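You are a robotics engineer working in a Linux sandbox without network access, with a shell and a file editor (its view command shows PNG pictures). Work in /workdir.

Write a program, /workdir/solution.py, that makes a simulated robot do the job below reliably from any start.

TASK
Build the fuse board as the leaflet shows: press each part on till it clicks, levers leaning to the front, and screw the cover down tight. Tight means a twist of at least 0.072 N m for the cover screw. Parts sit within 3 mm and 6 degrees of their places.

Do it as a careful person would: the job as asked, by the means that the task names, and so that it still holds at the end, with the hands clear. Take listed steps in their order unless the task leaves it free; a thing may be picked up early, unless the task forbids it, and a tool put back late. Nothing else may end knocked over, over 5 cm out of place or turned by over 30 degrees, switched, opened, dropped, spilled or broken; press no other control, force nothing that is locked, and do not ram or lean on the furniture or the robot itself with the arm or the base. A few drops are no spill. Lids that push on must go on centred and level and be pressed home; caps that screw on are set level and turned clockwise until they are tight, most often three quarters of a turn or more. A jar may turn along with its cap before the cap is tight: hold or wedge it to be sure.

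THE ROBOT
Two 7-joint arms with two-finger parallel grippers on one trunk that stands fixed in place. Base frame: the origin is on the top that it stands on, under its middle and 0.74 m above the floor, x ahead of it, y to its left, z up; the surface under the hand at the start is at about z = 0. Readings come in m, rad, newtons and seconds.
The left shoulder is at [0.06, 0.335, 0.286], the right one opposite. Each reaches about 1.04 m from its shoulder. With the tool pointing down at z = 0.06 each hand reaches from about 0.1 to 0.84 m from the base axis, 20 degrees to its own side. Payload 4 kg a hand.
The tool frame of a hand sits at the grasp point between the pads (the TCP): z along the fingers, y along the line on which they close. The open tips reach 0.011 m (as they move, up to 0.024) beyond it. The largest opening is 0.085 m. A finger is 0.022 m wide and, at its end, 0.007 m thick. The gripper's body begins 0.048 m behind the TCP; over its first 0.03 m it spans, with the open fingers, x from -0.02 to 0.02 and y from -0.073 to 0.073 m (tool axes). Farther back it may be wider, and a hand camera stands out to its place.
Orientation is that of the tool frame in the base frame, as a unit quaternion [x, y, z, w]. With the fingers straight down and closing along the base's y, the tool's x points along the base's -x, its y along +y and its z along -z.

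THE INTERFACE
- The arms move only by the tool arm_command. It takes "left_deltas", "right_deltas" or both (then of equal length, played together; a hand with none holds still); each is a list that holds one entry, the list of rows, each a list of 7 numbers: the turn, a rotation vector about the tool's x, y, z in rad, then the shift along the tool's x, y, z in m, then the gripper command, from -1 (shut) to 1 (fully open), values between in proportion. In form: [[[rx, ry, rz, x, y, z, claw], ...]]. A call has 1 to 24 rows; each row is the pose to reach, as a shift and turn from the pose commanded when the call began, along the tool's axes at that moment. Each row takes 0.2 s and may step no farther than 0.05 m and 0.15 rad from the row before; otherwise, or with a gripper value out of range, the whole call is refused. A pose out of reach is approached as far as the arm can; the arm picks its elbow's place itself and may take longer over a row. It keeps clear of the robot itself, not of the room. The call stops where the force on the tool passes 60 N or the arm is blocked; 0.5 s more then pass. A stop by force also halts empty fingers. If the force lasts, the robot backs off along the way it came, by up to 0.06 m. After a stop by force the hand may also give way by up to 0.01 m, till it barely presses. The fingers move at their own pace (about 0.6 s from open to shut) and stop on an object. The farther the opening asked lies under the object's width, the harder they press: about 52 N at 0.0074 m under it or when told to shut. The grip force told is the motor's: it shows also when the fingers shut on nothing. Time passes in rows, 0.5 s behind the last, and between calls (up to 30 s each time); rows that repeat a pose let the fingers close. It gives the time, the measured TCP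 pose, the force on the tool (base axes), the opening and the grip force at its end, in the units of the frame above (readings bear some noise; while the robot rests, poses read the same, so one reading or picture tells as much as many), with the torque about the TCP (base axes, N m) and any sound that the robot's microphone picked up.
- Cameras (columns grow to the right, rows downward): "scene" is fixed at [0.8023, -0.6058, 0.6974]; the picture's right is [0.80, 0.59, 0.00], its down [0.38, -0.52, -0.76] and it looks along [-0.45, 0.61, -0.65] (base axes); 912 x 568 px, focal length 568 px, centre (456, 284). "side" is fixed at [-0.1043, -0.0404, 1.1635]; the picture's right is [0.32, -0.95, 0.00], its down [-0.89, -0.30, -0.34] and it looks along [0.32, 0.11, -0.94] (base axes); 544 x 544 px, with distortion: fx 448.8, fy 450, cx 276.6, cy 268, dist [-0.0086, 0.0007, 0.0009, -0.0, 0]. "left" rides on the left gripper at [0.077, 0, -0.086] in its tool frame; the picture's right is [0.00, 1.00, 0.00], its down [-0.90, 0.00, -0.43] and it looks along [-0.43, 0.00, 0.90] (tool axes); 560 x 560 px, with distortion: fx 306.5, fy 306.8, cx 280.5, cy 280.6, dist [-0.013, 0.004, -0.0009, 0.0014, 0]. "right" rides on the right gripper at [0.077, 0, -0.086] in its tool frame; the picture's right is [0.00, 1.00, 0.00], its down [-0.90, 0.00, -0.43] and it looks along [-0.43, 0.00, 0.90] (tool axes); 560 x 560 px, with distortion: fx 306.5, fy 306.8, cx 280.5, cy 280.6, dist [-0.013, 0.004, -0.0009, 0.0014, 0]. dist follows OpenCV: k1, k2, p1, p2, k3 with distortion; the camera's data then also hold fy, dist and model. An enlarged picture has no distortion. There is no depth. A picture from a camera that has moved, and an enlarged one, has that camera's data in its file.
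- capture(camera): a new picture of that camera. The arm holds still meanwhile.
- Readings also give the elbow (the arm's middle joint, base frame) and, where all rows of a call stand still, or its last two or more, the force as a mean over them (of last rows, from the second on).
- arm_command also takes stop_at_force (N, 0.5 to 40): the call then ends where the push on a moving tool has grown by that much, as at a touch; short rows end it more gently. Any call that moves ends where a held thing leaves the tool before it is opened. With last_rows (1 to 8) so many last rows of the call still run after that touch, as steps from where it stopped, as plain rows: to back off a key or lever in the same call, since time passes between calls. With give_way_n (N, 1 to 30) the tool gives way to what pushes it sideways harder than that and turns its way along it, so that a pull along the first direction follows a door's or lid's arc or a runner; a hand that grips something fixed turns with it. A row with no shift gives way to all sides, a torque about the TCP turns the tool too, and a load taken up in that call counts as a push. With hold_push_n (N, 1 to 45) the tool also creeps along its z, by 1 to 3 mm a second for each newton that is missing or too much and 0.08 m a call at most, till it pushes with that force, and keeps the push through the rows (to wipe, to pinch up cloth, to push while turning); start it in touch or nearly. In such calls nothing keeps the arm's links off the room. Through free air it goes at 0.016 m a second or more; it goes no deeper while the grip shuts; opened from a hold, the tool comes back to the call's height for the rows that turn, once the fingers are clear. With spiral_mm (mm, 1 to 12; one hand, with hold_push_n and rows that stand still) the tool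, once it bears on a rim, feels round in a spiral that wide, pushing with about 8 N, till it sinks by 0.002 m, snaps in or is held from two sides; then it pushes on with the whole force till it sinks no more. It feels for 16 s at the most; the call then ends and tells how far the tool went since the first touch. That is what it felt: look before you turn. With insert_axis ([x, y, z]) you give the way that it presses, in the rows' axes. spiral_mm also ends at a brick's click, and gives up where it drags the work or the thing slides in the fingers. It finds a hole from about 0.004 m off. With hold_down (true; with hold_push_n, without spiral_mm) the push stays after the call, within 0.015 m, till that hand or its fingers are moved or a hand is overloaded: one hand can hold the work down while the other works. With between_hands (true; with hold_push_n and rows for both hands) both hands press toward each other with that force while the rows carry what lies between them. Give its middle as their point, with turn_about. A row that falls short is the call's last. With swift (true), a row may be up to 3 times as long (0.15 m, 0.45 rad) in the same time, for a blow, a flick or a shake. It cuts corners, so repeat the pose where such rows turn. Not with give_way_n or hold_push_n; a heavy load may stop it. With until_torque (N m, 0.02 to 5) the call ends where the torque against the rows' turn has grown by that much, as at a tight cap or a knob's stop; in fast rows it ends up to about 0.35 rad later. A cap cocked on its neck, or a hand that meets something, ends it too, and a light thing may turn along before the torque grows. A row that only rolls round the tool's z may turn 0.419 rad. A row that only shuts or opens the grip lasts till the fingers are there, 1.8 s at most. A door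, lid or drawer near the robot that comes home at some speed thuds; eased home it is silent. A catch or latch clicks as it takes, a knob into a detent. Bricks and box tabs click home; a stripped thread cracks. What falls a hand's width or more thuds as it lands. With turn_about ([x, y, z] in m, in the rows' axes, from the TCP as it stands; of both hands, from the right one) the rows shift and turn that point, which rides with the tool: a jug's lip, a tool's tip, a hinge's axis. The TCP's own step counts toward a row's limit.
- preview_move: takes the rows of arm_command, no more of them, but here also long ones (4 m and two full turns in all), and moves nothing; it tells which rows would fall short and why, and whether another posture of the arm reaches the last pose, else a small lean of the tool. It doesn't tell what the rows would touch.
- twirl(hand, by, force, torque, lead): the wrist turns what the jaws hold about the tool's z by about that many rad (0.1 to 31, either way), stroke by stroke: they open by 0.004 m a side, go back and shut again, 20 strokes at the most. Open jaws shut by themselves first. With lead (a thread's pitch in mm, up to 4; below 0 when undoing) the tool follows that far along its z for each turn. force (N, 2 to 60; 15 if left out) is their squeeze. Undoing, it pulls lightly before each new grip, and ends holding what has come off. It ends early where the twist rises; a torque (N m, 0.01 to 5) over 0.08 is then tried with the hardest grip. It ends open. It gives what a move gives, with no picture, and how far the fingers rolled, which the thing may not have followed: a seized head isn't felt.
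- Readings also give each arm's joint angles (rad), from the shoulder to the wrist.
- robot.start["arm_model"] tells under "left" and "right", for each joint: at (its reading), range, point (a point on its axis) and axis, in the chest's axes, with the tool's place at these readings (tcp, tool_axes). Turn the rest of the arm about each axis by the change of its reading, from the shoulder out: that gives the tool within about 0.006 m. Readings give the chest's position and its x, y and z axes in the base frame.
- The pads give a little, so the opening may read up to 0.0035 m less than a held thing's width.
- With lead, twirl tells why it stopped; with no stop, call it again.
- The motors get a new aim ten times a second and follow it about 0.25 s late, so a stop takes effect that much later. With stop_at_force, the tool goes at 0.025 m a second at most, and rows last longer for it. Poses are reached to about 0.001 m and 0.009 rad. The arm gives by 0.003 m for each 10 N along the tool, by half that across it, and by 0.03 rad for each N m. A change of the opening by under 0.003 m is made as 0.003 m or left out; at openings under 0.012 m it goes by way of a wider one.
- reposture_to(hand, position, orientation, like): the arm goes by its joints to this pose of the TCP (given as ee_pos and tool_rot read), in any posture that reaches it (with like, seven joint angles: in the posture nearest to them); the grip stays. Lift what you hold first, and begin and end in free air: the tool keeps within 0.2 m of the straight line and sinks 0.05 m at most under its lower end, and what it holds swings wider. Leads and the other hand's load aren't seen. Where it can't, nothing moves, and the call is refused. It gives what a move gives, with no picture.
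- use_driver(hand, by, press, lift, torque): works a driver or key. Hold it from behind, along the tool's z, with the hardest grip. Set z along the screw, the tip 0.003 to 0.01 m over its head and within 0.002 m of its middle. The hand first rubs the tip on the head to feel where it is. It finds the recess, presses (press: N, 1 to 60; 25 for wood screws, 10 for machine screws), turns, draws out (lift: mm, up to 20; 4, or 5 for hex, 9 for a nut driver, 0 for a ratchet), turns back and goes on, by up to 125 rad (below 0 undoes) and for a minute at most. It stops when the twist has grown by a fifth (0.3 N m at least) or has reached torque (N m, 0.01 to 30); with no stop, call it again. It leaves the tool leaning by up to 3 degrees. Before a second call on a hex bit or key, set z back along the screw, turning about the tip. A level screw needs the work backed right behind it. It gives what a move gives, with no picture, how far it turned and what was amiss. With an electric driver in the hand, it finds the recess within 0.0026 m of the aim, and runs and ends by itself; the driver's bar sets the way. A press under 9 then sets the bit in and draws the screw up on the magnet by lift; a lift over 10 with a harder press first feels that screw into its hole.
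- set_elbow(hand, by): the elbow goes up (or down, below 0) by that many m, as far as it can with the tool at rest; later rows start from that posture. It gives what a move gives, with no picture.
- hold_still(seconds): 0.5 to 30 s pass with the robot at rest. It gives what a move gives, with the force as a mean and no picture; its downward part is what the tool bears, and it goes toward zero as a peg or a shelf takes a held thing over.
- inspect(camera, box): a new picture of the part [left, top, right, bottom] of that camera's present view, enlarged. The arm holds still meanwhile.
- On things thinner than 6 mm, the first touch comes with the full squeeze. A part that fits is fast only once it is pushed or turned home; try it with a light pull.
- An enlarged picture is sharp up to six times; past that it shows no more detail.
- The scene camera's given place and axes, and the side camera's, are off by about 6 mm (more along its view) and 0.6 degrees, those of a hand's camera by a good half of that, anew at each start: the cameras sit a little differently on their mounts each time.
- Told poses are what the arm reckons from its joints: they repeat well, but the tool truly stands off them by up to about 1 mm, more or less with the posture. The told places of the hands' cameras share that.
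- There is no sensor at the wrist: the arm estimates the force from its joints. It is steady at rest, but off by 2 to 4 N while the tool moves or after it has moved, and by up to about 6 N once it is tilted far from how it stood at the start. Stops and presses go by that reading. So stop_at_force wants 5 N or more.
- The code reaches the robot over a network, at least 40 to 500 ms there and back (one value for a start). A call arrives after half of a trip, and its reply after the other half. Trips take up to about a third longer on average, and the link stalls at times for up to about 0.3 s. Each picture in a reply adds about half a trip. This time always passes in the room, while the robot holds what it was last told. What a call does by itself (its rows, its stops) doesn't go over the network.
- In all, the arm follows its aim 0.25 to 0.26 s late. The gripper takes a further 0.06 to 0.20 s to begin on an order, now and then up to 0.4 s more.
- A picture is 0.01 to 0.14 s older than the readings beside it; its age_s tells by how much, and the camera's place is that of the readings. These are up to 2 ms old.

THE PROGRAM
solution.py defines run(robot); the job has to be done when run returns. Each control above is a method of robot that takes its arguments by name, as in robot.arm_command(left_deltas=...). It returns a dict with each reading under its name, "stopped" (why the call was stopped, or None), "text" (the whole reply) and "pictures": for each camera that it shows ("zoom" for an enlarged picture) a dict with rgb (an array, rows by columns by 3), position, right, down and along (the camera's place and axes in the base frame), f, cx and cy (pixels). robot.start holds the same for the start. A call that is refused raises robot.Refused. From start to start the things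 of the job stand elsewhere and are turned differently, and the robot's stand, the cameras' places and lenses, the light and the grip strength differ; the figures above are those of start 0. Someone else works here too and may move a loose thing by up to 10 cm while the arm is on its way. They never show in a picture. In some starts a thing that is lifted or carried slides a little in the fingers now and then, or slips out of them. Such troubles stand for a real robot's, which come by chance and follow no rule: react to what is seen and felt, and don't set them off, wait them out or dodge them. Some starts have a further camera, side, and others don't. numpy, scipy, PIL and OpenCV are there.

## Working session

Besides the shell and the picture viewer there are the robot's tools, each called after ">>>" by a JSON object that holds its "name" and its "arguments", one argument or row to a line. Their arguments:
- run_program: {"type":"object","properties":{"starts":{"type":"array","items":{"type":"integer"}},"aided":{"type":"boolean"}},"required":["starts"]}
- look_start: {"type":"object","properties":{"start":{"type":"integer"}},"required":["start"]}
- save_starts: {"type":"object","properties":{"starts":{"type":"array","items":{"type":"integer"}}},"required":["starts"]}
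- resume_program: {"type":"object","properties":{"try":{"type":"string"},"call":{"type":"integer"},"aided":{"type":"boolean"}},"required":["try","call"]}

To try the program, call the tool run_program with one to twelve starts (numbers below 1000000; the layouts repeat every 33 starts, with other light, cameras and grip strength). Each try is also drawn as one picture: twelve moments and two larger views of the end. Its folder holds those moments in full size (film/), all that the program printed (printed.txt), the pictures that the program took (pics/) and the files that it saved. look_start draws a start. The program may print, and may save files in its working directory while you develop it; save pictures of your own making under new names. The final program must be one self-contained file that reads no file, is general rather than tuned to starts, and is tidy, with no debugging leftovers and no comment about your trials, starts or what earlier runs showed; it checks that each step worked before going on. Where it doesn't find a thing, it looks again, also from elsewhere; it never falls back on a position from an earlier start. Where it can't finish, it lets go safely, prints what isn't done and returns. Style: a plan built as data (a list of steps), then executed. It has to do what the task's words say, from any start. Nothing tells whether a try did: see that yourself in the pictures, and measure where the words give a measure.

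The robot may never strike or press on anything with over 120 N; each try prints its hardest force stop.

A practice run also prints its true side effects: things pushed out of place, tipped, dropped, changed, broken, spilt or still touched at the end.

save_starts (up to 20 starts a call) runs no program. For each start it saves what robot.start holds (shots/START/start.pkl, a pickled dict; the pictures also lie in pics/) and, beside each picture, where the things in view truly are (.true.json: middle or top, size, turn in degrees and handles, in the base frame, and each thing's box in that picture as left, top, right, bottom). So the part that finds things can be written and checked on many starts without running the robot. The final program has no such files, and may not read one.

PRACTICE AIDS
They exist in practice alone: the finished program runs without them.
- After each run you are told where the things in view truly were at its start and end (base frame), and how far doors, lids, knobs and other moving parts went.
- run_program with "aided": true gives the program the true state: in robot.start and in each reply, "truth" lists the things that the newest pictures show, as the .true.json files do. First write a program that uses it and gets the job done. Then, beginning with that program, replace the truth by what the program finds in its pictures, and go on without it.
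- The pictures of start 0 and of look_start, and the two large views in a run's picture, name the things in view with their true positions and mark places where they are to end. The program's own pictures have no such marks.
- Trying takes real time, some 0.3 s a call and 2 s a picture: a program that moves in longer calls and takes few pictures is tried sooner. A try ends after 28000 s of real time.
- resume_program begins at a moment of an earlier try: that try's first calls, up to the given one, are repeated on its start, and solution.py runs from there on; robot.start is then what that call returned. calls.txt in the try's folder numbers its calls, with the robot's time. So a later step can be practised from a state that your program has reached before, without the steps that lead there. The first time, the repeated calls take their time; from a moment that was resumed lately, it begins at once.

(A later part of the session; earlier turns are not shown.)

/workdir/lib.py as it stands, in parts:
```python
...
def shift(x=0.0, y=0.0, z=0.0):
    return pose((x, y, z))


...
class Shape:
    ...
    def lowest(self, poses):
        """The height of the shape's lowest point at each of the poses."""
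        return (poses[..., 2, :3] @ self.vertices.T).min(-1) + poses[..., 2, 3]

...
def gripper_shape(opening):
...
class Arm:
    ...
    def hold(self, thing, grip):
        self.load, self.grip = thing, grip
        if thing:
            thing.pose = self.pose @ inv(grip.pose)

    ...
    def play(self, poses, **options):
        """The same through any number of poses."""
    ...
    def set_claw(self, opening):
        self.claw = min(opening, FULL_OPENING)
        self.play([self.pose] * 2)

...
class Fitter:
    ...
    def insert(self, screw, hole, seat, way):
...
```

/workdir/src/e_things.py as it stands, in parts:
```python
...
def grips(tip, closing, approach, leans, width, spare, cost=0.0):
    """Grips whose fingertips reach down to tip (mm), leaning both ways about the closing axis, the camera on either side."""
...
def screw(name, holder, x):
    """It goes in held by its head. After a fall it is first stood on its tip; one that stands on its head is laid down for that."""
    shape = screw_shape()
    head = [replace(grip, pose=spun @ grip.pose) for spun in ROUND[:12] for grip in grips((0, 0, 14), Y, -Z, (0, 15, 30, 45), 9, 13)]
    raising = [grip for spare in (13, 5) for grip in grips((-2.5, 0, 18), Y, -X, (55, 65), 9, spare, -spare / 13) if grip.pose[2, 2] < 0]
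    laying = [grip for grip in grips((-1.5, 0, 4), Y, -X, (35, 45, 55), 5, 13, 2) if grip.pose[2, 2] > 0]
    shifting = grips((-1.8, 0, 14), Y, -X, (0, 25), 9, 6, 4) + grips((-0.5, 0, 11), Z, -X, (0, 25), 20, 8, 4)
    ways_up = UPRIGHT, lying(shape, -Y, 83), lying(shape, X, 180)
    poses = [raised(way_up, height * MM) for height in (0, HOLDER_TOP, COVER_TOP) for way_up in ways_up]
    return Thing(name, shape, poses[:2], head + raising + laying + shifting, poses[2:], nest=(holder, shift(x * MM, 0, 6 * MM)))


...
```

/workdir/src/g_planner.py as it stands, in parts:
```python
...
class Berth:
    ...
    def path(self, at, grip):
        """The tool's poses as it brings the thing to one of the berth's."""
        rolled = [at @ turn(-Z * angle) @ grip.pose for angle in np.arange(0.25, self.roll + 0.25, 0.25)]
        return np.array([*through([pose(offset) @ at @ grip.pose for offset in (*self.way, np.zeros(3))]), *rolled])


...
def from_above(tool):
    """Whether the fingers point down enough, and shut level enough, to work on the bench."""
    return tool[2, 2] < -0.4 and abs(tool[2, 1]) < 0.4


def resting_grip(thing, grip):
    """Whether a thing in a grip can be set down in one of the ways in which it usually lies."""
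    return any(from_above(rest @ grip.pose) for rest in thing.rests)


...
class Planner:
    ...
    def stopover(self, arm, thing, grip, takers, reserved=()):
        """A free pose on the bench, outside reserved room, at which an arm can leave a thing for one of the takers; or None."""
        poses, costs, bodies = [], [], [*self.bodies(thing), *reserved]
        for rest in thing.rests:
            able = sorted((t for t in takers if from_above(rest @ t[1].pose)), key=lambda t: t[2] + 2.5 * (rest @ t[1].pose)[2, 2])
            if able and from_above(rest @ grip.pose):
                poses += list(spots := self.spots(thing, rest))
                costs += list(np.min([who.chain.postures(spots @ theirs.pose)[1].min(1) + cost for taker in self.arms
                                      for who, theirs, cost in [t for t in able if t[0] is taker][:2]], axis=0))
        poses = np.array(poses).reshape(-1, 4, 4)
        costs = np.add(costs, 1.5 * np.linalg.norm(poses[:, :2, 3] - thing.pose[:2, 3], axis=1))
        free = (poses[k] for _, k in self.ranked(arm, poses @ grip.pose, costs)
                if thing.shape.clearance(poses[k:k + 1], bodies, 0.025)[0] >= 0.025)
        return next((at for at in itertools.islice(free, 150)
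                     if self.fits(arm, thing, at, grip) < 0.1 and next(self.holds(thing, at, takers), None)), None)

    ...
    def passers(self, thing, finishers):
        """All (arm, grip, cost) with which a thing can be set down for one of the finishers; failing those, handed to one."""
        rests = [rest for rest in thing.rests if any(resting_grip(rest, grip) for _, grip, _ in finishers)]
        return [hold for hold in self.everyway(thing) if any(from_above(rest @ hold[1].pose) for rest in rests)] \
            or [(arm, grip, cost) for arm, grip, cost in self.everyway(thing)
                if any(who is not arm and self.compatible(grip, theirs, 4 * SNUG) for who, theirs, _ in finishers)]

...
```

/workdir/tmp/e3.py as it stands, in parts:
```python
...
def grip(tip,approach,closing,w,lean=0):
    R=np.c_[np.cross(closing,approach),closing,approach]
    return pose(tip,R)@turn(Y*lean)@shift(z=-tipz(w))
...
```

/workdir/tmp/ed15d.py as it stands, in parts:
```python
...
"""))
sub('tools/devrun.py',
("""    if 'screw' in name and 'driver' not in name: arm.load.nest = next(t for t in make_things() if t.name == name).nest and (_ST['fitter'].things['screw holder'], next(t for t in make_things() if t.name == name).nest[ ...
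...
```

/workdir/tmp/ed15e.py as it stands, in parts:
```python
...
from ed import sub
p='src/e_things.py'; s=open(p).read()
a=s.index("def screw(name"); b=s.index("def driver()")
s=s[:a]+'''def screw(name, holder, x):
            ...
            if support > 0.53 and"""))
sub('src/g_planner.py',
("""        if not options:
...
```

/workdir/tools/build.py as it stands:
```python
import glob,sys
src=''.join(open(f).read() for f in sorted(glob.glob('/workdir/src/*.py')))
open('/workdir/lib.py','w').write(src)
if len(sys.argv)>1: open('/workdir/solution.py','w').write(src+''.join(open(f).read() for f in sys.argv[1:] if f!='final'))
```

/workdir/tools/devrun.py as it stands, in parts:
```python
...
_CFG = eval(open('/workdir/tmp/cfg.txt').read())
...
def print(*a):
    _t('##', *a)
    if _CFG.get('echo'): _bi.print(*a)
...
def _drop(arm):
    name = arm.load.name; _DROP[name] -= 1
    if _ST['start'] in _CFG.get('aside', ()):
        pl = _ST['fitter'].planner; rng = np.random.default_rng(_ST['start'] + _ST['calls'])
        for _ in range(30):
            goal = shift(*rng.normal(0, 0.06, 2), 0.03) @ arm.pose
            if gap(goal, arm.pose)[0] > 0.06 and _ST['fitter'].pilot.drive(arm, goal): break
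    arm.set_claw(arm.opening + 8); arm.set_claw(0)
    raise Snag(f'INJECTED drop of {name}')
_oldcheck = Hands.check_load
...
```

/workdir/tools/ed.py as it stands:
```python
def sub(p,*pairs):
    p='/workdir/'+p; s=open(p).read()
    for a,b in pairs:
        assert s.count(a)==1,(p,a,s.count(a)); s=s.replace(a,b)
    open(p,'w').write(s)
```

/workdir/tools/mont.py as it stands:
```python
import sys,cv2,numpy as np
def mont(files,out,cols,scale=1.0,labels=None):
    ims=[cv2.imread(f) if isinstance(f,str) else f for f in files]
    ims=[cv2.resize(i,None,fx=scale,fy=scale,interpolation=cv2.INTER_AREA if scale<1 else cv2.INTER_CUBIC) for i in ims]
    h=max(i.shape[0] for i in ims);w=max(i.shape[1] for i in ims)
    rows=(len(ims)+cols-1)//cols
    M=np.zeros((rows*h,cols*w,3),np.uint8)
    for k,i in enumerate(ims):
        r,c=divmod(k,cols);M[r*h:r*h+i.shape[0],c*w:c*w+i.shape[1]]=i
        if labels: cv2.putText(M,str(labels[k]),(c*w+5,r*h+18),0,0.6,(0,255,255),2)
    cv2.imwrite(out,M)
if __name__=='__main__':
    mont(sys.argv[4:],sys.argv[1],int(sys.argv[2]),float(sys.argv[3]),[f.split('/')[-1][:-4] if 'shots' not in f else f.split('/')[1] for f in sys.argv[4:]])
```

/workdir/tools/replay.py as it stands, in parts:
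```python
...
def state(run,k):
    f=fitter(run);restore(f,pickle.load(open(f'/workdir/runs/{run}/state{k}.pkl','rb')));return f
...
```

```bash
cd /workdir; python - <<'E'
import sys; sys.path.insert(0,'tools')
from ed import sub
sub('src/g_planner.py',
('''def resting_grip(thing, grip):''','''def workable(rest, grip):
    """Whether a grip suits a thing that lies on the bench in a certain way."""
    return from_above(tool := rest @ grip.pose) and gripper_shape(grip.width).lowest(tool) > 0


def resting_grip(thing, grip):'''),
('''if any(resting_grip(rest, grip) for _, grip, _ in finishers)]''','''if any(workable(rest, grip) for _, grip, _ in finishers)]'''),
('''if any(from_above(rest @ hold[1].pose) for rest in rests)] \\''','''if any(workable(rest, hold[1]) for rest in rests)] \\'''),
('''sorted((t for t in takers if from_above(rest @ t[1].pose)), key''','''sorted((t for t in takers if workable(rest, t[1])), key'''),
('''if able and from_above(rest @ grip.pose):''','''if able and workable(rest, grip):'''))
E
python tools/build.py; python - <<'E'
import sys; sys.path.insert(0,'/workdir/tools')
from replay import *
f=state('055_start5',14); s=f.things['first screw']
def tilt(T): return round(math.degrees(math.acos(np.clip(-T[2,2],-1,1))))
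for i,g in list(enumerate(s.grips))[:14]+list(enumerate(s.grips))[168:]:
    print(i,g.width,g.ready,round(g.cost,2),tilt(g.pose),[(k,tilt(R@g.pose),round(gripper_shape(g.width).lowest(R@g.pose)*1000,1),round(gripper_shape(g.ready).lowest(R@g.pose)*1000,1)) for k,R in enumerate((*s.rests,s.tumbles[0])) if from_above(R@g.pose)])
for t in f.planner.things:
    for k,R in enumerate(t.rests):
        a=sum(from_above(R@g.pose) for g in t.grips); b=sum(workable(R,g) for g in t.grips)
        if a!=b: print(t.name,k,a,b)
E
```

```text
0 9 22 0.81 45 [(0, 45, np.float64(14.4), np.float64(14.5))]
1 9 22 0.81 45 [(0, 45, np.float64(14.4), np.float64(14.5))]
2 9 22 0.36 30 [(0, 30, np.float64(14.3), np.float64(14.5))]
3 9 22 0.36 30 [(0, 30, np.float64(14.3), np.float64(14.5))]
4 9 22 0.09 15 [(0, 15, np.float64(14.1), np.float64(14.4))]
5 9 22 0.09 15 [(0, 15, np.float64(14.1), np.float64(14.4))]
6 9 22 0.0 0 [(0, 0, np.float64(14.0), np.float64(14.2))]
7 9 22 0.0 0 [(0, 0, np.float64(14.0), np.float64(14.2))]
8 9 22 0.09 15 [(0, 15, np.float64(14.1), np.float64(14.4))]
9 9 22 0.09 15 [(0, 15, np.float64(14.1), np.float64(14.4))]
10 9 22 0.36 30 [(0, 30, np.float64(14.3), np.float64(14.5)), (1, 53, np.float64(-10.2), np.float64(-10.2))]
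11 9 22 0.36 30 [(0, 30, np.float64(14.3), np.float64(14.5)), (1, 53, np.float64(-8.9), np.float64(-8.7))]
12 9 22 0.81 45 [(0, 45, np.float64(14.4), np.float64(14.5)), (1, 38, np.float64(-9.0), np.float64(-8.9))]
13 9 22 0.81 45 [(0, 45, np.float64(14.4), np.float64(14.5)), (1, 38, np.float64(-9.0), np.float64(-8.9))]
168 9 22 0.69 25 [(0, 25, np.float64(3.3), np.float64(3.5)), (1, 58, np.float64(-12.5), np.float64(-12.5))]
169 9 22 0.69 25 [(0, 25, np.float64(3.3), np.float64(3.5)), (1, 58, np.float64(1.1), np.float64(1.2))]
170 9 22 0.21 35 [(0, 35, np.float64(3.0), np.float64(3.2)), (1, 48, np.float64(1.8), np.float64(2.0))]
171 9 22 0.21 35 [(0, 35, np.float64(3.0), np.float64(3.2)), (1, 48, np.float64(1.8), np.float64(2.0))]
172 9 14 1.31 25 [(0, 25, np.float64(3.3), np.float64(3.3)), (1, 58, np.float64(-12.5), np.float64(-12.5))]
173 9 14 1.31 25 [(0, 25, np.float64(3.3), np.float64(3.3)), (1, 58, np.float64(1.1), np.float64(1.1))]
174 9 14 0.83 35 [(0, 35, np.float64(3.0), np.float64(3.0)), (1, 48, np.float64(1.8), np.float64(1.8))]
175 9 14 0.83 35 [(0, 35, np.float64(3.0), np.float64(3.0)), (1, 48, np.float64(1.8), np.float64(1.8))]
176 5 18 2.49 125 [(1, 42, np.float64(1.6), np.float64(1.6)), (2, 55, np.float64(-5.0), np.float64(-5.0))]
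177 5 18 2.49 125 [(1, 42, np.float64(1.6), np.float64(1.6)), (2, 55, np.float64(1.3), np.float64(1.3))]
178 5 18 2.81 135 [(1, 52, np.float64(1.7), np.float64(1.7)), (2, 45, np.float64(1.2), np.float64(1.2))]
179 5 18 2.81 135 [(1, 52, np.float64(1.7), np.float64(1.7)), (2, 45, np.float64(1.2), np.float64(1.2))]
180 5 18 3.21 145 [(1, 62, np.float64(1.5), np.float64(1.5)), (2, 35, np.float64(1.0), np.float64(1.0))]
181 5 18 3.21 145 [(1, 62, np.float64(-21.7), np.float64(-21.7)), (2, 35, np.float64(1.0), np.float64(1.0))]
182 9 15 4.25 65 [(0, 65, np.float64(-0.2), np.float64(-0.2)), (1, 18, np.float64(2.9), np.float64(2.9))]
183 9 15 4.25 65 [(0, 65, np.float64(-30.5), np.float64(-30.5)), (1, 18, np.float64(2.9), np.float64(2.9))]
184 9 15 4.0 90 [(1, 7, np.float64(1.2), np.float64(1.2))]
185 9 15 4.0 90 [(1, 7, np.float64(1.2), np.float64(1.2))]
186 9 15 4.25 115 [(1, 32, np.float64(2.1), np.float64(2.2)), (2, 65, np.float64(-38.5), np.float64(-38.5))]
187 9 15 4.25 115 [(1, 32, np.float64(2.1), np.float64(2.2)), (2, 65, np.float64(-8.2), np.float64(-8.2))]
188 20 28 4.25 90 [(1, 26, np.float64(1.4), np.float64(1.3))]
189 20 28 4.25 90 [(1, 26, np.float64(1.4), np.float64(1.3))]
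190 20 28 4.0 90 [(1, 7, np.float64(1.2), np.float64(1.1))]
191 20 28 4.0 90 [(1, 7, np.float64(1.2), np.float64(1.1))]
192 20 28 4.25 90 [(1, 26, np.float64(1.4), np.float64(1.3))]
193 20 28 4.25 90 [(1, 26, np.float64(1.4), np.float64(1.3))]
first screw 0 178 176
first screw 1 38 23
second screw 0 178 176
second screw 1 38 23
isolator 1 34 22
isolator 2 34 22
earth leakage trip 1 34 22
earth leakage trip 2 34 22
busbar 0 66 60
```

```bash
cd /workdir; python - <<'E'
import sys; sys.path.insert(0,'tools')
from ed import sub
sub('src/e_things.py',
('''Y, -X, (35, 45, 55), 5, 13, 2) if''','''Y, -X, (35, 45, 55), 5, 13, 4) if'''),
('''(0, 25), 9, 6, 4) + grips((-0.5, 0, 11), Z, -X, (0, 25), 20, 8, 4)''','''(0, 25), 9, 6, 2) + grips((-0.5, 0, 11), Z, -X, (0, 25), 20, 8, 3)'''))
sub('tools/devrun.py',
('''    arm.set_claw(arm.opening + 8); arm.set_claw(0)
''','''    if _ST['start'] in _CFG.get('near', ()):
        rng = np.random.default_rng(_ST['start'] + _ST['calls']); a = rng.uniform(0, 6.28); r = rng.uniform(0.003, 0.010)
        arm.play([shift(r * math.cos(a), r * math.sin(a), 0) @ arm.pose])
    arm.set_claw(arm.opening + 8); arm.set_claw(0)
'''))
E
echo "dict(steps=[0,13,14,15],drop={'first screw':1},dropat={7:'bring'},aside=(5,8,12),near=(2,3,6,9),maxcalls=450)" > tmp/cfg.txt; python tools/build.py tools/devrun.py
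```

```text
(no output)
```

>>> {"name": "run_program", "arguments": {
  "starts": [1,2,3,5,6,7,8,9,12],
  "aided": true
}}

```text
start 1: the program ran to its end; ended at 1058 s after 418 calls; force stops 0; side effects: none; picture: runs/058_start1/film.png
truly, at the start (base frame, m): fuse board cover middle [0.362, 0.391, 0.025], turned -90.0 degrees; blank module middle [0.341, -0.151, 0.036], turned -87.0 degrees; green breaker middle [0.128, -0.168, 0.041], turned -99.0 degrees; yellow breaker middle [0.283, -0.331, 0.041], turned -109.0 degrees; grey breaker middle [0.125, -0.235, 0.041], turned -99.0 degrees; blue breaker middle [0.2, -0.111, 0.041], turned -71.0 degrees; purple breaker middle [0.229, -0.208, 0.041], turned -120.0 degrees; earth leakage trip middle [0.219, -0.421, 0.018], turned -146.0 degrees; surge module middle [0.372, -0.282, 0.037], turned -86.0 degrees; main isolator middle [0.455, -0.198, 0.018], turned -32.0 degrees; busbar middle [0.098, 0.208, 0.01], turned 40.0 degrees; green terminal bar middle [0.607, -0.187, 0.008], turned -53.0 degrees; blue terminal bar middle [0.141, 0.013, 0.008], turned 5.0 degrees; cover screw middle [0.225, 0.342, 0.016], turned -90.0 degrees; cover screw middle [0.225, 0.298, 0.016], turned -90.0 degrees; leaflet middle [0.65, 0.093, 0.133], turned -91.0 degrees
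truly, at the end (base frame, m): fuse board cover middle [0.316, 0.085, 0.065], turned -90.0 degrees; blank module middle [0.341, -0.151, 0.036], turned -87.0 degrees; green breaker middle [0.128, -0.168, 0.041], turned -99.0 degrees; yellow breaker middle [0.283, -0.331, 0.041], turned -109.0 degrees; grey breaker middle [0.125, -0.235, 0.041], turned -99.0 degrees; blue breaker middle [0.2, -0.111, 0.041], turned -71.0 degrees; purple breaker middle [0.229, -0.208, 0.041], turned -120.0 degrees; earth leakage trip middle [0.219, -0.421, 0.018], turned -146.0 degrees; surge module middle [0.372, -0.282, 0.037], turned -86.0 degrees; main isolator middle [0.455, -0.198, 0.018], turned -32.0 degrees; busbar middle [0.098, 0.208, 0.01], turned 40.0 degrees; green terminal bar middle [0.607, -0.187, 0.008], turned -53.0 degrees; blue terminal bar middle [0.141, 0.013, 0.008], turned 5.0 degrees; cover screw middle [0.315, 0.208, 0.074], turned -30.0 degrees; cover screw middle [0.248, 0.239, 0.003], turned -14.0 degrees
STUCK the first screw can't be found

start 2: the program ran to its end; ended at 638 s after 293 calls; force stops 0; side effects: none; picture: runs/058_start2/film.png
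truly, at the start (base frame, m): fuse board cover middle [0.412, 0.334, 0.025], turned -92.0 degrees; blank module middle [0.375, -0.196, 0.036], turned -75.0 degrees; green breaker middle [0.233, -0.275, 0.041], turned -100.0 degrees; yellow breaker middle [0.198, -0.434, 0.041], turned -94.0 degrees; grey breaker middle [0.213, -0.375, 0.041], turned -101.0 degrees; blue breaker middle [0.242, -0.199, 0.041], turned -108.0 degrees; purple breaker middle [0.188, -0.325, 0.041], turned -103.0 degrees; earth leakage trip middle [0.279, -0.537, 0.018], turned -151.0 degrees; surge module middle [0.348, -0.389, 0.037], turned -57.0 degrees; main isolator middle [0.089, -0.132, 0.018], turned -78.0 degrees; busbar middle [0.107, 0.158, 0.01], turned 146.0 degrees; green terminal bar middle [0.644, -0.378, 0.008], turned 103.0 degrees; blue terminal bar middle [0.542, -0.357, 0.008], turned -10.0 degrees; leaflet middle [0.654, -0.06, 0.133], turned -92.0 degrees; green screwdriver middle [0.49, -0.024, 0.015], turned -101.0 degrees
truly, at the end (base frame, m): fuse board cover middle [0.316, -0.015, 0.065], turned -90.0 degrees; blank module middle [0.375, -0.196, 0.036], turned -75.0 degrees; green breaker middle [0.233, -0.275, 0.041], turned -100.0 degrees; yellow breaker middle [0.198, -0.434, 0.041], turned -94.0 degrees; grey breaker middle [0.213, -0.375, 0.041], turned -101.0 degrees; blue breaker middle [0.242, -0.199, 0.041], turned -108.0 degrees; purple breaker middle [0.188, -0.325, 0.041], turned -103.0 degrees; earth leakage trip middle [0.279, -0.537, 0.018], turned -151.0 degrees; surge module middle [0.348, -0.389, 0.037], turned -57.0 degrees; main isolator middle [0.089, -0.132, 0.018], turned -78.0 degrees; busbar middle [0.107, 0.158, 0.01], turned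 146.0 degrees; green terminal bar middle [0.644, -0.378, 0.008], turned 103.0 degrees; blue terminal bar middle [0.542, -0.357, 0.008], turned -10.0 degrees; cover screw middle [0.315, 0.108, 0.074], turned -29.0 degrees; cover screw middle [0.315, -0.138, 0.074], turned 41.0 degrees; green screwdriver middle [0.49, -0.024, 0.015], turned -101.0 degrees

start 3: the program ran to its end; ended at 471 s after 212 calls; force stops 0; side effects: none; picture: runs/058_start3/film.png
truly, at the start (base frame, m): fuse board cover middle [0.395, 0.533, 0.025], turned -98.0 degrees; blank module middle [0.304, 0.006, 0.036], turned -102.0 degrees; green breaker middle [0.224, -0.078, 0.041], turned -102.0 degrees; yellow breaker middle [0.243, -0.276, 0.041], turned -64.0 degrees; grey breaker middle [0.138, -0.168, 0.041], turned -63.0 degrees; blue breaker middle [0.156, 0.034, 0.041], turned -82.0 degrees; purple breaker middle [0.252, -0.166, 0.041], turned -69.0 degrees; earth leakage trip middle [0.5, -0.293, 0.018], turned -133.0 degrees; surge module middle [0.363, -0.221, 0.037], turned -85.0 degrees; main isolator middle [0.476, -0.136, 0.018], turned 134.0 degrees; busbar middle [0.158, 0.389, 0.01], turned -84.0 degrees; green terminal bar middle [0.417, -0.01, 0.008], turned -62.0 degrees; blue terminal bar middle [0.114, 0.178, 0.008], turned -103.0 degrees; leaflet middle [0.649, 0.211, 0.133], turned -88.0 degrees; green screwdriver middle [0.502, 0.194, 0.015], turned -92.0 degrees
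truly, at the end (base frame, m): fuse board cover middle [0.316, 0.184, 0.065], turned -90.0 degrees; blank module middle [0.304, 0.006, 0.036], turned -102.0 degrees; green breaker middle [0.224, -0.078, 0.041], turned -102.0 degrees; yellow breaker middle [0.243, -0.276, 0.041], turned -64.0 degrees; grey breaker middle [0.138, -0.168, 0.041], turned -63.0 degrees; blue breaker middle [0.156, 0.034, 0.041], turned -82.0 degrees; purple breaker middle [0.252, -0.166, 0.041], turned -69.0 degrees; earth leakage trip middle [0.5, -0.293, 0.018], turned -133.0 degrees; surge module middle [0.363, -0.221, 0.037], turned -85.0 degrees; main isolator middle [0.476, -0.136, 0.018], turned 134.0 degrees; busbar middle [0.158, 0.389, 0.01], turned -84.0 degrees; green terminal bar middle [0.417, -0.01, 0.008], turned -62.0 degrees; blue terminal bar middle [0.114, 0.178, 0.008], turned -103.0 degrees; cover screw middle [0.315, 0.062, 0.074], turned 170.0 degrees; green screwdriver middle [0.502, 0.194, 0.015], turned -92.0 degrees; leaflet middle [0.649, 0.211, 0.133], turned -88.0 degrees

start 5: the program ran to its end; ended at 596 s after 287 calls; force stops 0; side effects: none; picture: runs/058_start5/film.png
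truly, at the start (base frame, m): fuse board cover middle [0.385, 0.451, 0.025], turned -95.0 degrees; blank module middle [0.33, -0.196, 0.036], turned -87.0 degrees; green breaker middle [0.225, -0.174, 0.041], turned -56.0 degrees; yellow breaker middle [0.286, -0.351, 0.041], turned -64.0 degrees; grey breaker middle [0.277, -0.283, 0.041], turned -74.0 degrees; blue breaker middle [0.331, -0.132, 0.041], turned -121.0 degrees; purple breaker middle [0.227, -0.229, 0.041], turned -88.0 degrees; earth leakage trip middle [0.582, -0.257, 0.018], turned 129.0 degrees; surge module middle [0.391, -0.265, 0.037], turned -77.0 degrees; main isolator middle [0.11, -0.174, 0.018], turned -97.0 degrees; busbar middle [0.17, 0.4, 0.01], turned 177.0 degrees; green terminal bar middle [0.438, -0.131, 0.008], turned -86.0 degrees; blue terminal bar middle [0.499, -0.104, 0.008], turned 85.0 degrees; leaflet middle [0.645, 0.131, 0.133], turned -94.0 degrees; green screwdriver middle [0.491, 0.176, 0.015], turned -84.0 degrees; leaflet middle [0.916, 0.085, 0.133], turned 90.0 degrees
truly, at the end (base frame, m): fuse board cover middle [0.316, 0.085, 0.065], turned -90.0 degrees; blank module middle [0.33, -0.196, 0.036], turned -87.0 degrees; green breaker middle [0.225, -0.174, 0.041], turned -56.0 degrees; yellow breaker middle [0.286, -0.351, 0.041], turned -64.0 degrees; grey breaker middle [0.277, -0.283, 0.041], turned -74.0 degrees; blue breaker middle [0.331, -0.132, 0.041], turned -121.0 degrees; purple breaker middle [0.227, -0.229, 0.041], turned -88.0 degrees; earth leakage trip middle [0.582, -0.257, 0.018], turned 129.0 degrees; surge module middle [0.391, -0.265, 0.037], turned -77.0 degrees; main isolator middle [0.11, -0.174, 0.018], turned -97.0 degrees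; busbar middle [0.17, 0.4, 0.01], turned 177.0 degrees; green terminal bar middle [0.438, -0.131, 0.008], turned -86.0 degrees; blue terminal bar middle [0.499, -0.104, 0.008], turned 85.0 degrees; cover screw middle [0.315, 0.208, 0.074], turned 117.0 degrees; cover screw middle [0.316, -0.038, 0.074], turned -103.0 degrees; green screwdriver middle [0.491, 0.176, 0.015], turned -84.0 degrees

start 6: the program ran to its end; ended at 359 s after 138 calls; force stops 0; side effects: none; picture: runs/058_start6/film.png
truly, at the start (base frame, m): fuse board cover middle [0.383, 0.41, 0.025], turned -89.0 degrees; blank module middle [0.335, -0.156, 0.036], turned -97.0 degrees; green breaker middle [0.219, -0.17, 0.041], turned -86.0 degrees; yellow breaker middle [0.184, -0.35, 0.041], turned -87.0 degrees; grey breaker middle [0.248, -0.28, 0.041], turned -115.0 degrees; blue breaker middle [0.146, -0.063, 0.041], turned -92.0 degrees; purple breaker middle [0.234, -0.21, 0.041], turned -93.0 degrees; earth leakage trip middle [0.48, -0.271, 0.018], turned -49.0 degrees; surge module middle [0.367, -0.268, 0.037], turned -99.0 degrees; main isolator middle [0.12, 0.011, 0.018], turned 137.0 degrees; busbar middle [0.215, 0.445, 0.01], turned 122.0 degrees; green terminal bar middle [0.091, -0.233, 0.008], turned 139.0 degrees; blue terminal bar middle [0.368, -0.415, 0.008], turned -60.0 degrees; cover screw middle [0.225, 0.342, 0.016], turned -90.0 degrees; cover screw middle [0.225, 0.298, 0.016], turned -90.0 degrees; leaflet middle [0.649, 0.038, 0.133], turned -89.0 degrees
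truly, at the end (base frame, m): fuse board cover middle [0.315, 0.086, 0.065], turned -90.0 degrees; blank module middle [0.335, -0.156, 0.036], turned -97.0 degrees; green breaker middle [0.219, -0.17, 0.041], turned -86.0 degrees; yellow breaker middle [0.184, -0.35, 0.041], turned -87.0 degrees; grey breaker middle [0.248, -0.28, 0.041], turned -115.0 degrees; blue breaker middle [0.146, -0.063, 0.041], turned -92.0 degrees; purple breaker middle [0.234, -0.21, 0.041], turned -93.0 degrees; earth leakage trip middle [0.48, -0.271, 0.018], turned -49.0 degrees; surge module middle [0.367, -0.268, 0.037], turned -99.0 degrees; main isolator middle [0.12, 0.011, 0.018], turned 137.0 degrees; busbar middle [0.215, 0.445, 0.01], turned 122.0 degrees; green terminal bar middle [0.091, -0.233, 0.008], turned 139.0 degrees; blue terminal bar middle [0.368, -0.415, 0.008], turned -60.0 degrees; cover screw middle [0.316, -0.038, 0.074], turned 121.0 degrees; cover screw middle [0.315, 0.208, 0.074], turned 160.0 degrees; green screwdriver middle [0.507, 0.107, 0.015], turned -95.0 degrees

start 7: the program ran to its end; ended at 815 s after 329 calls; force stops 0; side effects: none; picture: runs/058_start7/film.png
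truly, at the start (base frame, m): fuse board cover middle [0.405, 0.391, 0.025], turned -87.0 degrees; blank module middle [0.311, -0.21, 0.036], turned -95.0 degrees; green breaker middle [0.212, -0.167, 0.041], turned -96.0 degrees; yellow breaker middle [0.218, -0.368, 0.041], turned -112.0 degrees; grey breaker middle [0.333, -0.336, 0.041], turned -82.0 degrees; blue breaker middle [0.359, -0.123, 0.041], turned -60.0 degrees; purple breaker middle [0.25, -0.272, 0.041], turned -88.0 degrees; earth leakage trip middle [0.088, -0.168, 0.018], turned -7.0 degrees; surge module middle [0.464, -0.32, 0.037], turned -104.0 degrees; main isolator middle [0.466, -0.212, 0.018], turned 153.0 degrees; busbar middle [0.136, 0.513, 0.01], turned 64.0 degrees; green terminal bar middle [0.358, -0.273, 0.008], turned 9.0 degrees; blue terminal bar middle [0.479, -0.112, 0.008], turned -178.0 degrees; cover screw middle [0.225, 0.342, 0.016], turned -90.0 degrees; cover screw middle [0.225, 0.298, 0.016], turned -90.0 degrees; leaflet middle [0.631, 0.147, 0.133], turned -89.0 degrees
truly, at the end (base frame, m): fuse board cover middle [0.315, 0.085, 0.065], turned -90.0 degrees; blank module middle [0.311, -0.21, 0.036], turned -95.0 degrees; green breaker middle [0.212, -0.167, 0.041], turned -96.0 degrees; yellow breaker middle [0.218, -0.368, 0.041], turned -112.0 degrees; grey breaker middle [0.333, -0.336, 0.041], turned -82.0 degrees; blue breaker middle [0.359, -0.123, 0.041], turned -60.0 degrees; purple breaker middle [0.25, -0.272, 0.041], turned -88.0 degrees; earth leakage trip middle [0.088, -0.168, 0.018], turned -7.0 degrees; surge module middle [0.464, -0.32, 0.037], turned -104.0 degrees; main isolator middle [0.466, -0.212, 0.018], turned 153.0 degrees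; busbar middle [0.136, 0.513, 0.01], turned 64.0 degrees; green terminal bar middle [0.358, -0.273, 0.008], turned 9.0 degrees; blue terminal bar middle [0.479, -0.112, 0.008], turned -178.0 degrees; cover screw middle [0.225, 0.342, 0.016], turned -90.0 degrees; cover screw middle [0.337, 0.224, 0.079], turned -57.0 degrees
STUCK the first screw can't be found

start 8: the program ran to its end; ended at 1137 s after 450 calls; force stops 0; side effects: none; picture: runs/058_start8/film.png
truly, at the start (base frame, m): fuse board cover middle [0.395, 0.4, 0.025], turned -89.0 degrees; blank module middle [0.391, -0.177, 0.036], turned -89.0 degrees; green breaker middle [0.365, -0.098, 0.041], turned -87.0 degrees; yellow breaker middle [0.233, -0.327, 0.041], turned -88.0 degrees; grey breaker middle [0.232, -0.177, 0.041], turned -111.0 degrees; blue breaker middle [0.117, -0.038, 0.041], turned -101.0 degrees; purple breaker middle [0.237, -0.233, 0.041], turned -94.0 degrees; earth leakage trip middle [0.368, -0.278, 0.041], turned -83.0 degrees; surge module middle [0.367, -0.33, 0.037], turned -98.0 degrees; main isolator middle [0.12, -0.174, 0.018], turned 53.0 degrees; busbar middle [0.215, 0.459, 0.01], turned 9.0 degrees; green terminal bar middle [0.49, -0.314, 0.008], turned 157.0 degrees; blue terminal bar middle [0.474, -0.227, 0.008], turned -9.0 degrees; cover screw middle [0.225, 0.342, 0.016], turned -90.0 degrees; cover screw middle [0.225, 0.298, 0.016], turned -90.0 degrees; leaflet middle [0.625, 0.086, 0.133], turned -91.0 degrees
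truly, at the end (base frame, m): fuse board cover middle [0.315, 0.084, 0.065], turned -90.0 degrees; blank module middle [0.391, -0.177, 0.036], turned -89.0 degrees; green breaker middle [0.365, -0.098, 0.041], turned -87.0 degrees; yellow breaker middle [0.233, -0.327, 0.041], turned -88.0 degrees; grey breaker middle [0.232, -0.177, 0.041], turned -111.0 degrees; blue breaker middle [0.117, -0.038, 0.041], turned -101.0 degrees; purple breaker middle [0.237, -0.233, 0.041], turned -94.0 degrees; earth leakage trip middle [0.368, -0.278, 0.041], turned -83.0 degrees; surge module middle [0.367, -0.33, 0.037], turned -98.0 degrees; main isolator middle [0.12, -0.174, 0.018], turned 53.0 degrees; busbar middle [0.215, 0.459, 0.01], turned 9.0 degrees; green terminal bar middle [0.49, -0.314, 0.008], turned 157.0 degrees; blue terminal bar middle [0.474, -0.227, 0.008], turned -9.0 degrees; cover screw middle [0.315, 0.208, 0.074], turned -31.0 degrees; cover screw middle [0.274, 0.247, 0.003], turned 114.0 degrees; green screwdriver middle [0.468, 0.107, 0.015], turned -85.0 degrees
CRASH

start 9: the program ran to its end; ended at 843 s after 352 calls; force stops 0; side effects: none; picture: runs/058_start9/film.png
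truly, at the start (base frame, m): fuse board cover middle [0.376, 0.389, 0.025], turned -97.0 degrees; blank module middle [0.286, -0.17, 0.036], turned -98.0 degrees; green breaker middle [0.144, -0.145, 0.041], turned -122.0 degrees; yellow breaker middle [0.277, -0.391, 0.041], turned -124.0 degrees; grey breaker middle [0.154, -0.284, 0.041], turned -107.0 degrees; blue breaker middle [0.152, -0.014, 0.041], turned -123.0 degrees; purple breaker middle [0.14, -0.229, 0.041], turned -99.0 degrees; earth leakage trip middle [0.592, -0.304, 0.018], turned -65.0 degrees; surge module middle [0.35, -0.245, 0.037], turned -67.0 degrees; main isolator middle [0.464, -0.246, 0.018], turned 63.0 degrees; busbar middle [0.109, 0.149, 0.01], turned -91.0 degrees; green terminal bar middle [0.396, -0.139, 0.008], turned 17.0 degrees; blue terminal bar middle [0.39, -0.43, 0.008], turned -130.0 degrees; cover screw middle [0.226, 0.342, 0.016], turned -90.0 degrees; cover screw middle [0.226, 0.298, 0.016], turned -90.0 degrees; leaflet middle [0.637, 0.087, 0.133], turned -91.0 degrees
truly, at the end (base frame, m): fuse board cover middle [0.316, 0.084, 0.065], turned -90.0 degrees; blank module middle [0.286, -0.17, 0.036], turned -98.0 degrees; green breaker middle [0.144, -0.145, 0.041], turned -122.0 degrees; yellow breaker middle [0.277, -0.391, 0.041], turned -124.0 degrees; grey breaker middle [0.154, -0.284, 0.041], turned -107.0 degrees; blue breaker middle [0.152, -0.014, 0.041], turned -123.0 degrees; purple breaker middle [0.14, -0.229, 0.041], turned -99.0 degrees; earth leakage trip middle [0.592, -0.304, 0.018], turned -65.0 degrees; surge module middle [0.35, -0.245, 0.037], turned -67.0 degrees; main isolator middle [0.464, -0.246, 0.018], turned 63.0 degrees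; busbar middle [0.109, 0.149, 0.01], turned -91.0 degrees; green terminal bar middle [0.396, -0.139, 0.008], turned 17.0 degrees; blue terminal bar middle [0.39, -0.43, 0.008], turned -130.0 degrees; cover screw middle [0.226, 0.342, 0.016], turned -90.0 degrees; cover screw middle [0.218, 0.224, 0.003], turned 126.0 degrees
STUCK the first screw can't be found

start 12: the program ran to its end; ended at 887 s after 313 calls; force stops 0; side effects: none; picture: runs/058_start12/film.png
truly, at the start (base frame, m): fuse board cover middle [0.387, 0.553, 0.025], turned -86.0 degrees; blank module middle [0.349, -0.09, 0.036], turned -85.0 degrees; green breaker middle [0.206, 0.023, 0.041], turned -94.0 degrees; yellow breaker middle [0.325, -0.224, 0.041], turned -93.0 degrees; grey breaker middle [0.159, -0.21, 0.041], turned -69.0 degrees; blue breaker middle [0.278, -0.044, 0.041], turned -79.0 degrees; purple breaker middle [0.298, -0.165, 0.041], turned -86.0 degrees; earth leakage trip middle [0.075, 0.118, 0.018], turned -155.0 degrees; surge module middle [0.47, -0.171, 0.037], turned -54.0 degrees; main isolator middle [0.113, -0.081, 0.018], turned -86.0 degrees; busbar middle [0.148, 0.578, 0.01], turned 1.0 degrees; green terminal bar middle [0.449, -0.277, 0.008], turned -168.0 degrees; blue terminal bar middle [0.497, -0.042, 0.008], turned 125.0 degrees; cover screw middle [0.226, 0.442, 0.016], turned -90.0 degrees; cover screw middle [0.226, 0.398, 0.016], turned -90.0 degrees; green screwdriver middle [0.468, 0.157, 0.015], turned -93.0 degrees
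truly, at the end (base frame, m): fuse board cover middle [0.316, 0.185, 0.065], turned -90.0 degrees; blank module middle [0.349, -0.09, 0.036], turned -85.0 degrees; green breaker middle [0.206, 0.023, 0.041], turned -94.0 degrees; yellow breaker middle [0.325, -0.224, 0.041], turned -93.0 degrees; grey breaker middle [0.159, -0.21, 0.041], turned -69.0 degrees; blue breaker middle [0.278, -0.044, 0.041], turned -79.0 degrees; purple breaker middle [0.298, -0.165, 0.041], turned -86.0 degrees; earth leakage trip middle [0.075, 0.118, 0.018], turned -155.0 degrees; surge module middle [0.47, -0.171, 0.037], turned -54.0 degrees; main isolator middle [0.113, -0.081, 0.018], turned -86.0 degrees; busbar middle [0.148, 0.578, 0.01], turned 1.0 degrees; green terminal bar middle [0.449, -0.277, 0.008], turned -168.0 degrees; blue terminal bar middle [0.497, -0.042, 0.008], turned 125.0 degrees; cover screw middle [0.226, 0.442, 0.016], turned -90.0 degrees; cover screw middle [0.248, 0.285, 0.086], turned -90.0 degrees
STUCK the first screw can't be found
```

```bash
cd /workdir; for k in 1 7 8 9 12; do echo "=== $k"; awk '/STEP 14/{p=1} p' runs/058_start$k/trace.txt | grep -v "look \|mv [0-9]* \|reposture\|centre\|route" | grep -v "screw:NONE" | cut -c1-150 | head -34; done
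```

```text
=== 1
[84 210s] ## STEP 14 set a screw in the left hole
[88 226s]   approach 1.0s ('right', 9, 0.0, 0)
[90 226s]   sight first screw 0.79
[96 237s] ##   INJECTED drop of first screw
[136 323s]   find 2.5s first screw:0.70@[239.3 253.    3.6]
[140 331s]   find 1.9s first screw:0.50@[239.6 253.2   3.6]
[143 349s]   approach 2.4s ('right', 9, 0.0, 1)
[145 349s]   sight second screw 0.79
[161 393s] ## STEP 15 set a screw in the right hole
[164 408s]   approach 1.1s ('right', 9, 2.25, 18)
[166 408s]   sight first screw 0.70
[204 488s]   find 2.8s first screw:0.37@[253.1 244.2  10. ]
[209 500s]   find 2.8s first screw:0.39@[253.6 244.5  10. ]
[213 512s]   find 3.2s first screw:0.37@[251.8 244.   10. ]
[374 950s]   find 2.2s first screw:0.34@[422.5 174.6  10. ]
[416 1051s] ## STUCK the first screw can't be found
[418 1058s] ## cpu 226 wall 1242 mem 465
=== 7
[84 204s] ## STEP 14 set a screw in the left hole
[87 218s]   approach 1.0s ('right', 9, 0.0, 0)
[89 218s]   sight first screw 0.84
[97 231s] ##   INJECTED drop of first screw
[134 306s]   find 2.7s first screw:0.39@[315.7 209.   87. ]
[257 625s]   find 2.7s first screw:0.43@[419.3 177.7  10. ]
[282 689s]   find 0.2s blue bar:0.63@[ 479.4 -111.6    8. ]
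[303 748s]   find 0.3s blue bar:0.80@[ 478.9 -112.7    8. ]
[327 807s] ## STUCK the first screw can't be found
[329 814s] ## cpu 193 wall 1015 mem 467
=== 8
[82 227s] ## STEP 14 set a screw in the left hole
[86 243s]   approach 1.0s ('right', 9, 0.0, 0)
[88 243s]   sight first screw 0.88
[95 258s] ##   INJECTED drop of first screw
[133 339s]   find 2.8s first screw:0.74@[297.2 285.6   3.6]
[137 348s]   find 1.7s first screw:0.62@[297.4 285.8   3.6]
[144 377s]   approach 2.6s ('right', 9, 0.0, 0)
[146 377s]   sight second screw 0.88
[162 413s] ## STEP 15 set a screw in the right hole
[163 423s]   approach 1.3s ('right', 9, 2.0, 7)
[165 423s]   sight first screw 0.81
[172 439s] ##   the right arm was stopped: stopped in row 6 (right hand): the held thing left the tool; the commanded pose is now the measured one
[208 520s]   find 3.0s first screw:0.72@[274.3 247.4   3.6]
[213 532s]   find 1.2s first screw:0.69@[274.3 248.1   3.6]
[213 532s]   approach 0.3s None
[244 614s]   find 2.7s first screw:0.80@[274.  247.3   3.6]
[247 621s]   find 1.5s first screw:0.69@[274.4 247.7   3.6]
[247 621s] ##   no way to take the first screw is found
[249 625s]   approach 0.3s None
[282 710s]   find 2.8s first screw:0.75@[274.4 246.8   3.6]
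[286 720s]   find 2.5s first screw:0.71@[274.2 247.4   3.6]
[286 720s] ##   no way to take the first screw is found
[288 725s]   approach 0.2s None
[319 800s]   find 2.7s first screw:0.81@[273.7 247.1   3.6]
[322 806s]   find 1.9s first screw:0.67@[273.8 247.5   3.6]
[322 806s] ##   no way to take the first screw is found
[324 811s]   approach 0.2s None
[356 892s]   find 2.7s first screw:0.72@[274.3 247.2   3.6]
[360 902s]   find 2.8s first screw:0.68@[274.2 247.3   3.6]
[360 902s] ##   no way to take the first screw is found
[362 908s]   approach 0.2s None
[393 987s]   find 2.8s first screw:0.82@[274.1 246.9   3.6]
[396 994s]   find 1.8s first screw:0.67@[274.1 247.2   3.6]
[396 994s] ##   no way to take the first screw is found
=== 9
[96 224s] ## STEP 14 set a screw in the left hole
[100 240s]   approach 1.1s ('right', 9, 0.0, 0)
[102 240s]   sight first screw 0.89
[109 252s] ##   INJECTED drop of first screw
[149 330s]   find 2.6s first screw:0.41@[218.9 228.1  10. ]
[189 433s]   find 0.2s green bar:0.91@[ 395.7 -139.2    8. ]
[292 695s]   find 3.0s first screw:0.48@[547.1 178.8  25. ]
[350 836s] ## STUCK the first screw can't be found
[352 842s] ## cpu 193 wall 998 mem 466
=== 12
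[86 230s] ## STEP 14 set a screw in the left hole
[89 246s]   approach 0.6s ('right', 9, 0.09, 15)
[91 246s]   sight first screw 0.82
[98 261s] ##   INJECTED drop of first screw
[311 878s] ## STUCK the first screw can't be found
[313 887s] ## cpu 183 wall 1034 mem 467
```

```bash
cd /workdir; sed -n '/STEP 15/,/^\[182/p' runs/058_start1/trace.txt | cut -c1-220 | head -30; echo; sed -n '/STEP 15/,/^\[175/p' runs/058_start8/trace.txt | cut -c1-220 | head -20; cat tools/dev.py | sed -n 1,60p
```

```text
[161 393s] ## STEP 15 set a screw in the right hole
[162 404s]   r mv 11  [281.7 230.8 157.6] F [ 1.6 -1.3 -0.4] op 15.5 g 0.1 q [ 1.2  1.   0.   0.8 -0.1  1.6 -1.1]
[163 406s]   r mv 11  [243.4 257.  154.8] F [ 1.8 -2.1 -0.7] op 15.5 g 0.1 q [ 1.3  1.2 -0.1  0.3  0.2  1.9  0.1]
[164 408s]   r mv 5  [238.7 259.4  89.4] F [ 1.5 -1.6 -1.3] op 15.5 g 0.1
[164 408s]   approach 1.1s ('right', 9, 2.25, 18)
[165 408s]   look right 44
[166 408s]   look right 45
[166 408s]   sight first screw 0.70
[167 410s]   r mv 1  [238.4 260.4  88.7] F [ 1.1  0.  -0.5] op 15.5 g 0.1
[168 413s]   r mv 15 {'stop_at_force': 9} [238.  259.4  29.2] F [-0.4 -1.2  0.5] op 15.5 g 0.0
[169 415s]   r mv 2  [238.  259.3  29. ] F [ 1.1 -0.5 -1.1] op 0.0 g 47.8 stopped in row 2 (right hand): the held thing left the tool; the commanded pose is now the measured one
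[170 416s]   r mv 2  [238.  259.5  29.2] F [ 1.  -1.2 -0.5] op 14.8 g 0.1
[171 417s]   r mv 3  [238.3 259.   88.5] F [ 0.6 -0.7 -1.1] op 14.8 g 0.0
[172 420s]   r mv 11  [570.7  52.  296.1] F [ 2.5  0.2 -0.5] op 14.8 g 0.1 q [0.7 0.8 0.  0.7 0.1 1.6 0.1]
[173 424s]   r mv 11  [ 653.9 -336.8  493. ] F [ 2.5  0.6 -0.1] op 14.8 g 0.1 q [ 0.1  0.4  0.2  0.9 -0.   1.4  0. ]
[174 425s]   r mv 4  [ 623.5 -448.   535.8] F [1.5 0.2 0.6] op 14.8 g 0.1
[175 429s]   l mv 11  [333.7 301.7 231. ] F [ 0.3 -0.5 -2.3] op 63.1 g 0.0 q [ 0.3  0.2  0.1  1.9  0.1  1.3 -0.7]
[176 430s]   l mv 4  [253.4 260.9 148.2] F [-0.2 -0.1 -1.3] op 63.1 g 0.0
[177 430s]   look left 46
[177 430s]   centre [-1.7 -0.5  0. ] 0.22
[178 435s]   l mv 11  [542.2 409.4 453.1] F [ 0.1  1.2 -1.8] op 63.1 g 0.1 q [ 0.1  0.2  0.2  1.3  0.1  1.3 -0.2]
[179 436s]   l mv 4  [622.2 448.7 535.4] F [ 0.9  0.2 -2.5] op 63.1 g 0.1
[180 440s]   r mv 11  [611.4 -76.7 325.5] F [-0.7  0.7  1.3] op 14.8 g 0.1 q [ 0.6  0.5 -0.   1.3  0.4  1.1  0.5]
[181 443s]   r mv 11  [333.8 211.9 178.8] F [ 1.1 -0.8  1.6] op 14.8 g 0.1 q [ 1.1  0.6 -0.3  1.6  0.8  0.8  0.8]
[182 444s]   r mv 4  [220.3 251.5 148.5] F [0.6 0.8 1.8] op 14.8 g 0.3

[162 413s] ## STEP 15 set a screw in the right hole
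[163 423s]   r mv 4  [297.  287.5  86.3] F [ 0.5 -1.2 -1.6] op 16.3 g 0.0
[163 423s]   approach 1.3s ('right', 9, 2.0, 7)
[164 423s]   look right 42
[165 423s]   look right 43
[165 423s]   sight first screw 0.81
[166 425s]   r mv 1  [296.5 286.7  86.7] F [ 0.6  0.1 -0.6] op 16.3 g 0.0
[167 429s]   r mv 16 {'stop_at_force': 9} [296.3 285.9  27.1] F [-0.5  0.   1. ] op 16.3 g 0.0
[168 430s]   r mv 2  [296.3 285.9  27.5] F [ 0.2 -1.8  0.6] op 8.5 g 57.3
[169 432s]   r mv 5  [296.5 285.7  87.6] F [-0.4  0.3 -1. ] op 8.5 g 57.8
[170 432s]   look right 44
[171 437s]   r mv 14  [292.  284.3 149.9] F [ 0.2 -0.3 -0.5] op 8.5 g 57.6 q [ 1.1  0.9 -0.2  0.9  0.1  1.2 -0.9]
[172 439s]   r mv 11  [291.1 284.4 148.4] F [-0.9 -0.4 -0.1] op 0.0 g 41.1 q [ 1.1  0.9 -0.3  0.9  0.2  1.3 -0.2] heard: thud stopped in row 6 (right hand): the held thing left the tool; the commanded pose is now the mea
[172 439s] ##   the right arm was stopped: stopped in row 6 (right hand): the held thing left the tool; the commanded pose is now the measured one
[173 440s]   l mv 2  [622.6 448.2 535.9] F [ 0.2 -1.   0.6] op 63.2 g 0.1
[174 441s]   r mv 2  [291.  284.4 148.3] F [-0.8 -0.5  0.6] op 0.0 g 41.6
[175 443s]   r mv 2  [290.9 284.4 148.2] F [-0.8 -0.5  0.5] op 85.3 g 0.0
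import sys,os,pickle,json,glob,time
sys.path[:0]=['/workdir','/workdir/tools']
os.environ['OMP_NUM_THREADS']=os.environ['OPENBLAS_NUM_THREADS']='1'
os.system('python /workdir/tools/build.py')
from lib import *
from mont import mont
np.set_printoptions(precision=2,suppress=True,linewidth=180)
RUNS={int(d.split('start')[1]):d for d in glob.glob('/workdir/runs/01[78]_start*')}
def load(s):
    L=pickle.load(open(RUNS[s]+'/log.pkl','rb'));return L[0]['start'],{l['tag']:l for l in L[1:]}
def truth(s):
    th={}
    ts=[t for f in glob.glob(f'/workdir/shots/{s}/pics/*.true.json') for t in json.load(open(f))['things']]
    if s in RUNS: ts+=[t for l in load(s)[1].values() for t in l['truth']]
    for t in ts:
        n=t['name']
        if n=='leaflet' and t['centre'][0]>0.8: continue
        if n=='cover screw': th.setdefault(n,{})[tuple(t['centre'])]=t
        else: th[n]=t
    return th
def draw(v,bodies,scale=1,crop=None,bodies2=()):
    im=cv2.resize(v.picture['rgb'][:,:,::-1].copy(),None,fx=scale,fy=scale,interpolation=cv2.INTER_CUBIC)
    for bs,col in ((bodies,(255,0,255)),(bodies2,(255,255,0))):
      for S,T in bs:
        P=S.outline(apply(inv(T),v.pose[:3,3]),max(0.0005,v.grain(apply(T,S.middle))*3/scale))[0]
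        if not len(P): continue
        for u,w in (v.project(apply(T,P))+0.5)*scale-0.5:
            if abs(u)<5000 and abs(w)<5000: cv2.circle(im,(int(u*16),int(w*16)),8,col,-1,cv2.LINE_AA,4)
    if crop is not None:
        P,h=crop;u,w=((v.project(np.asarray(P))+0.5)*scale).astype(int);im=cv2.copyMakeBorder(im,h,h,h,h,0)
        u=int(np.clip(u,0,560*scale));w=int(np.clip(w,0,560*scale));im=im[w:w+2*h,u:u+2*h].copy()
    return im
def xyz(T): return np.r_[T[:3,3]*1000,yaw_of(T)/DEG]
def truebox(s):
    c=np.mean(list(truth(s)['cover screw']),0);return shift(c[0],c[1])@turn(Z*(-90*DEG if s not in(16,22) else math.pi))@shift(.235,.09)
FING=Shape([block('',both(16),(k*42,k*75),(-90,12)) for k in(-1,1)]+[block('',both(37),both(37),(-100,-48))])
def views(s,tags=None):
    box,M=pickle.load(open('/workdir/tmp/CAL.pkl','rb'))[s];st,L=load(s)
    return box,{t:View(l['pic'],M[l['side']].copy(),[(FING,pose(l['p'],l['R']))]) for t,l in L.items() if tags is None or t in tags}
NAMES={'blank module':'dark','green breaker':'green','yellow breaker':'yellow','grey breaker':'grey','blue breaker':'blue','purple breaker':'purple','earth leakage trip':'black','surge module':'orange','main isolator':'red'}
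```

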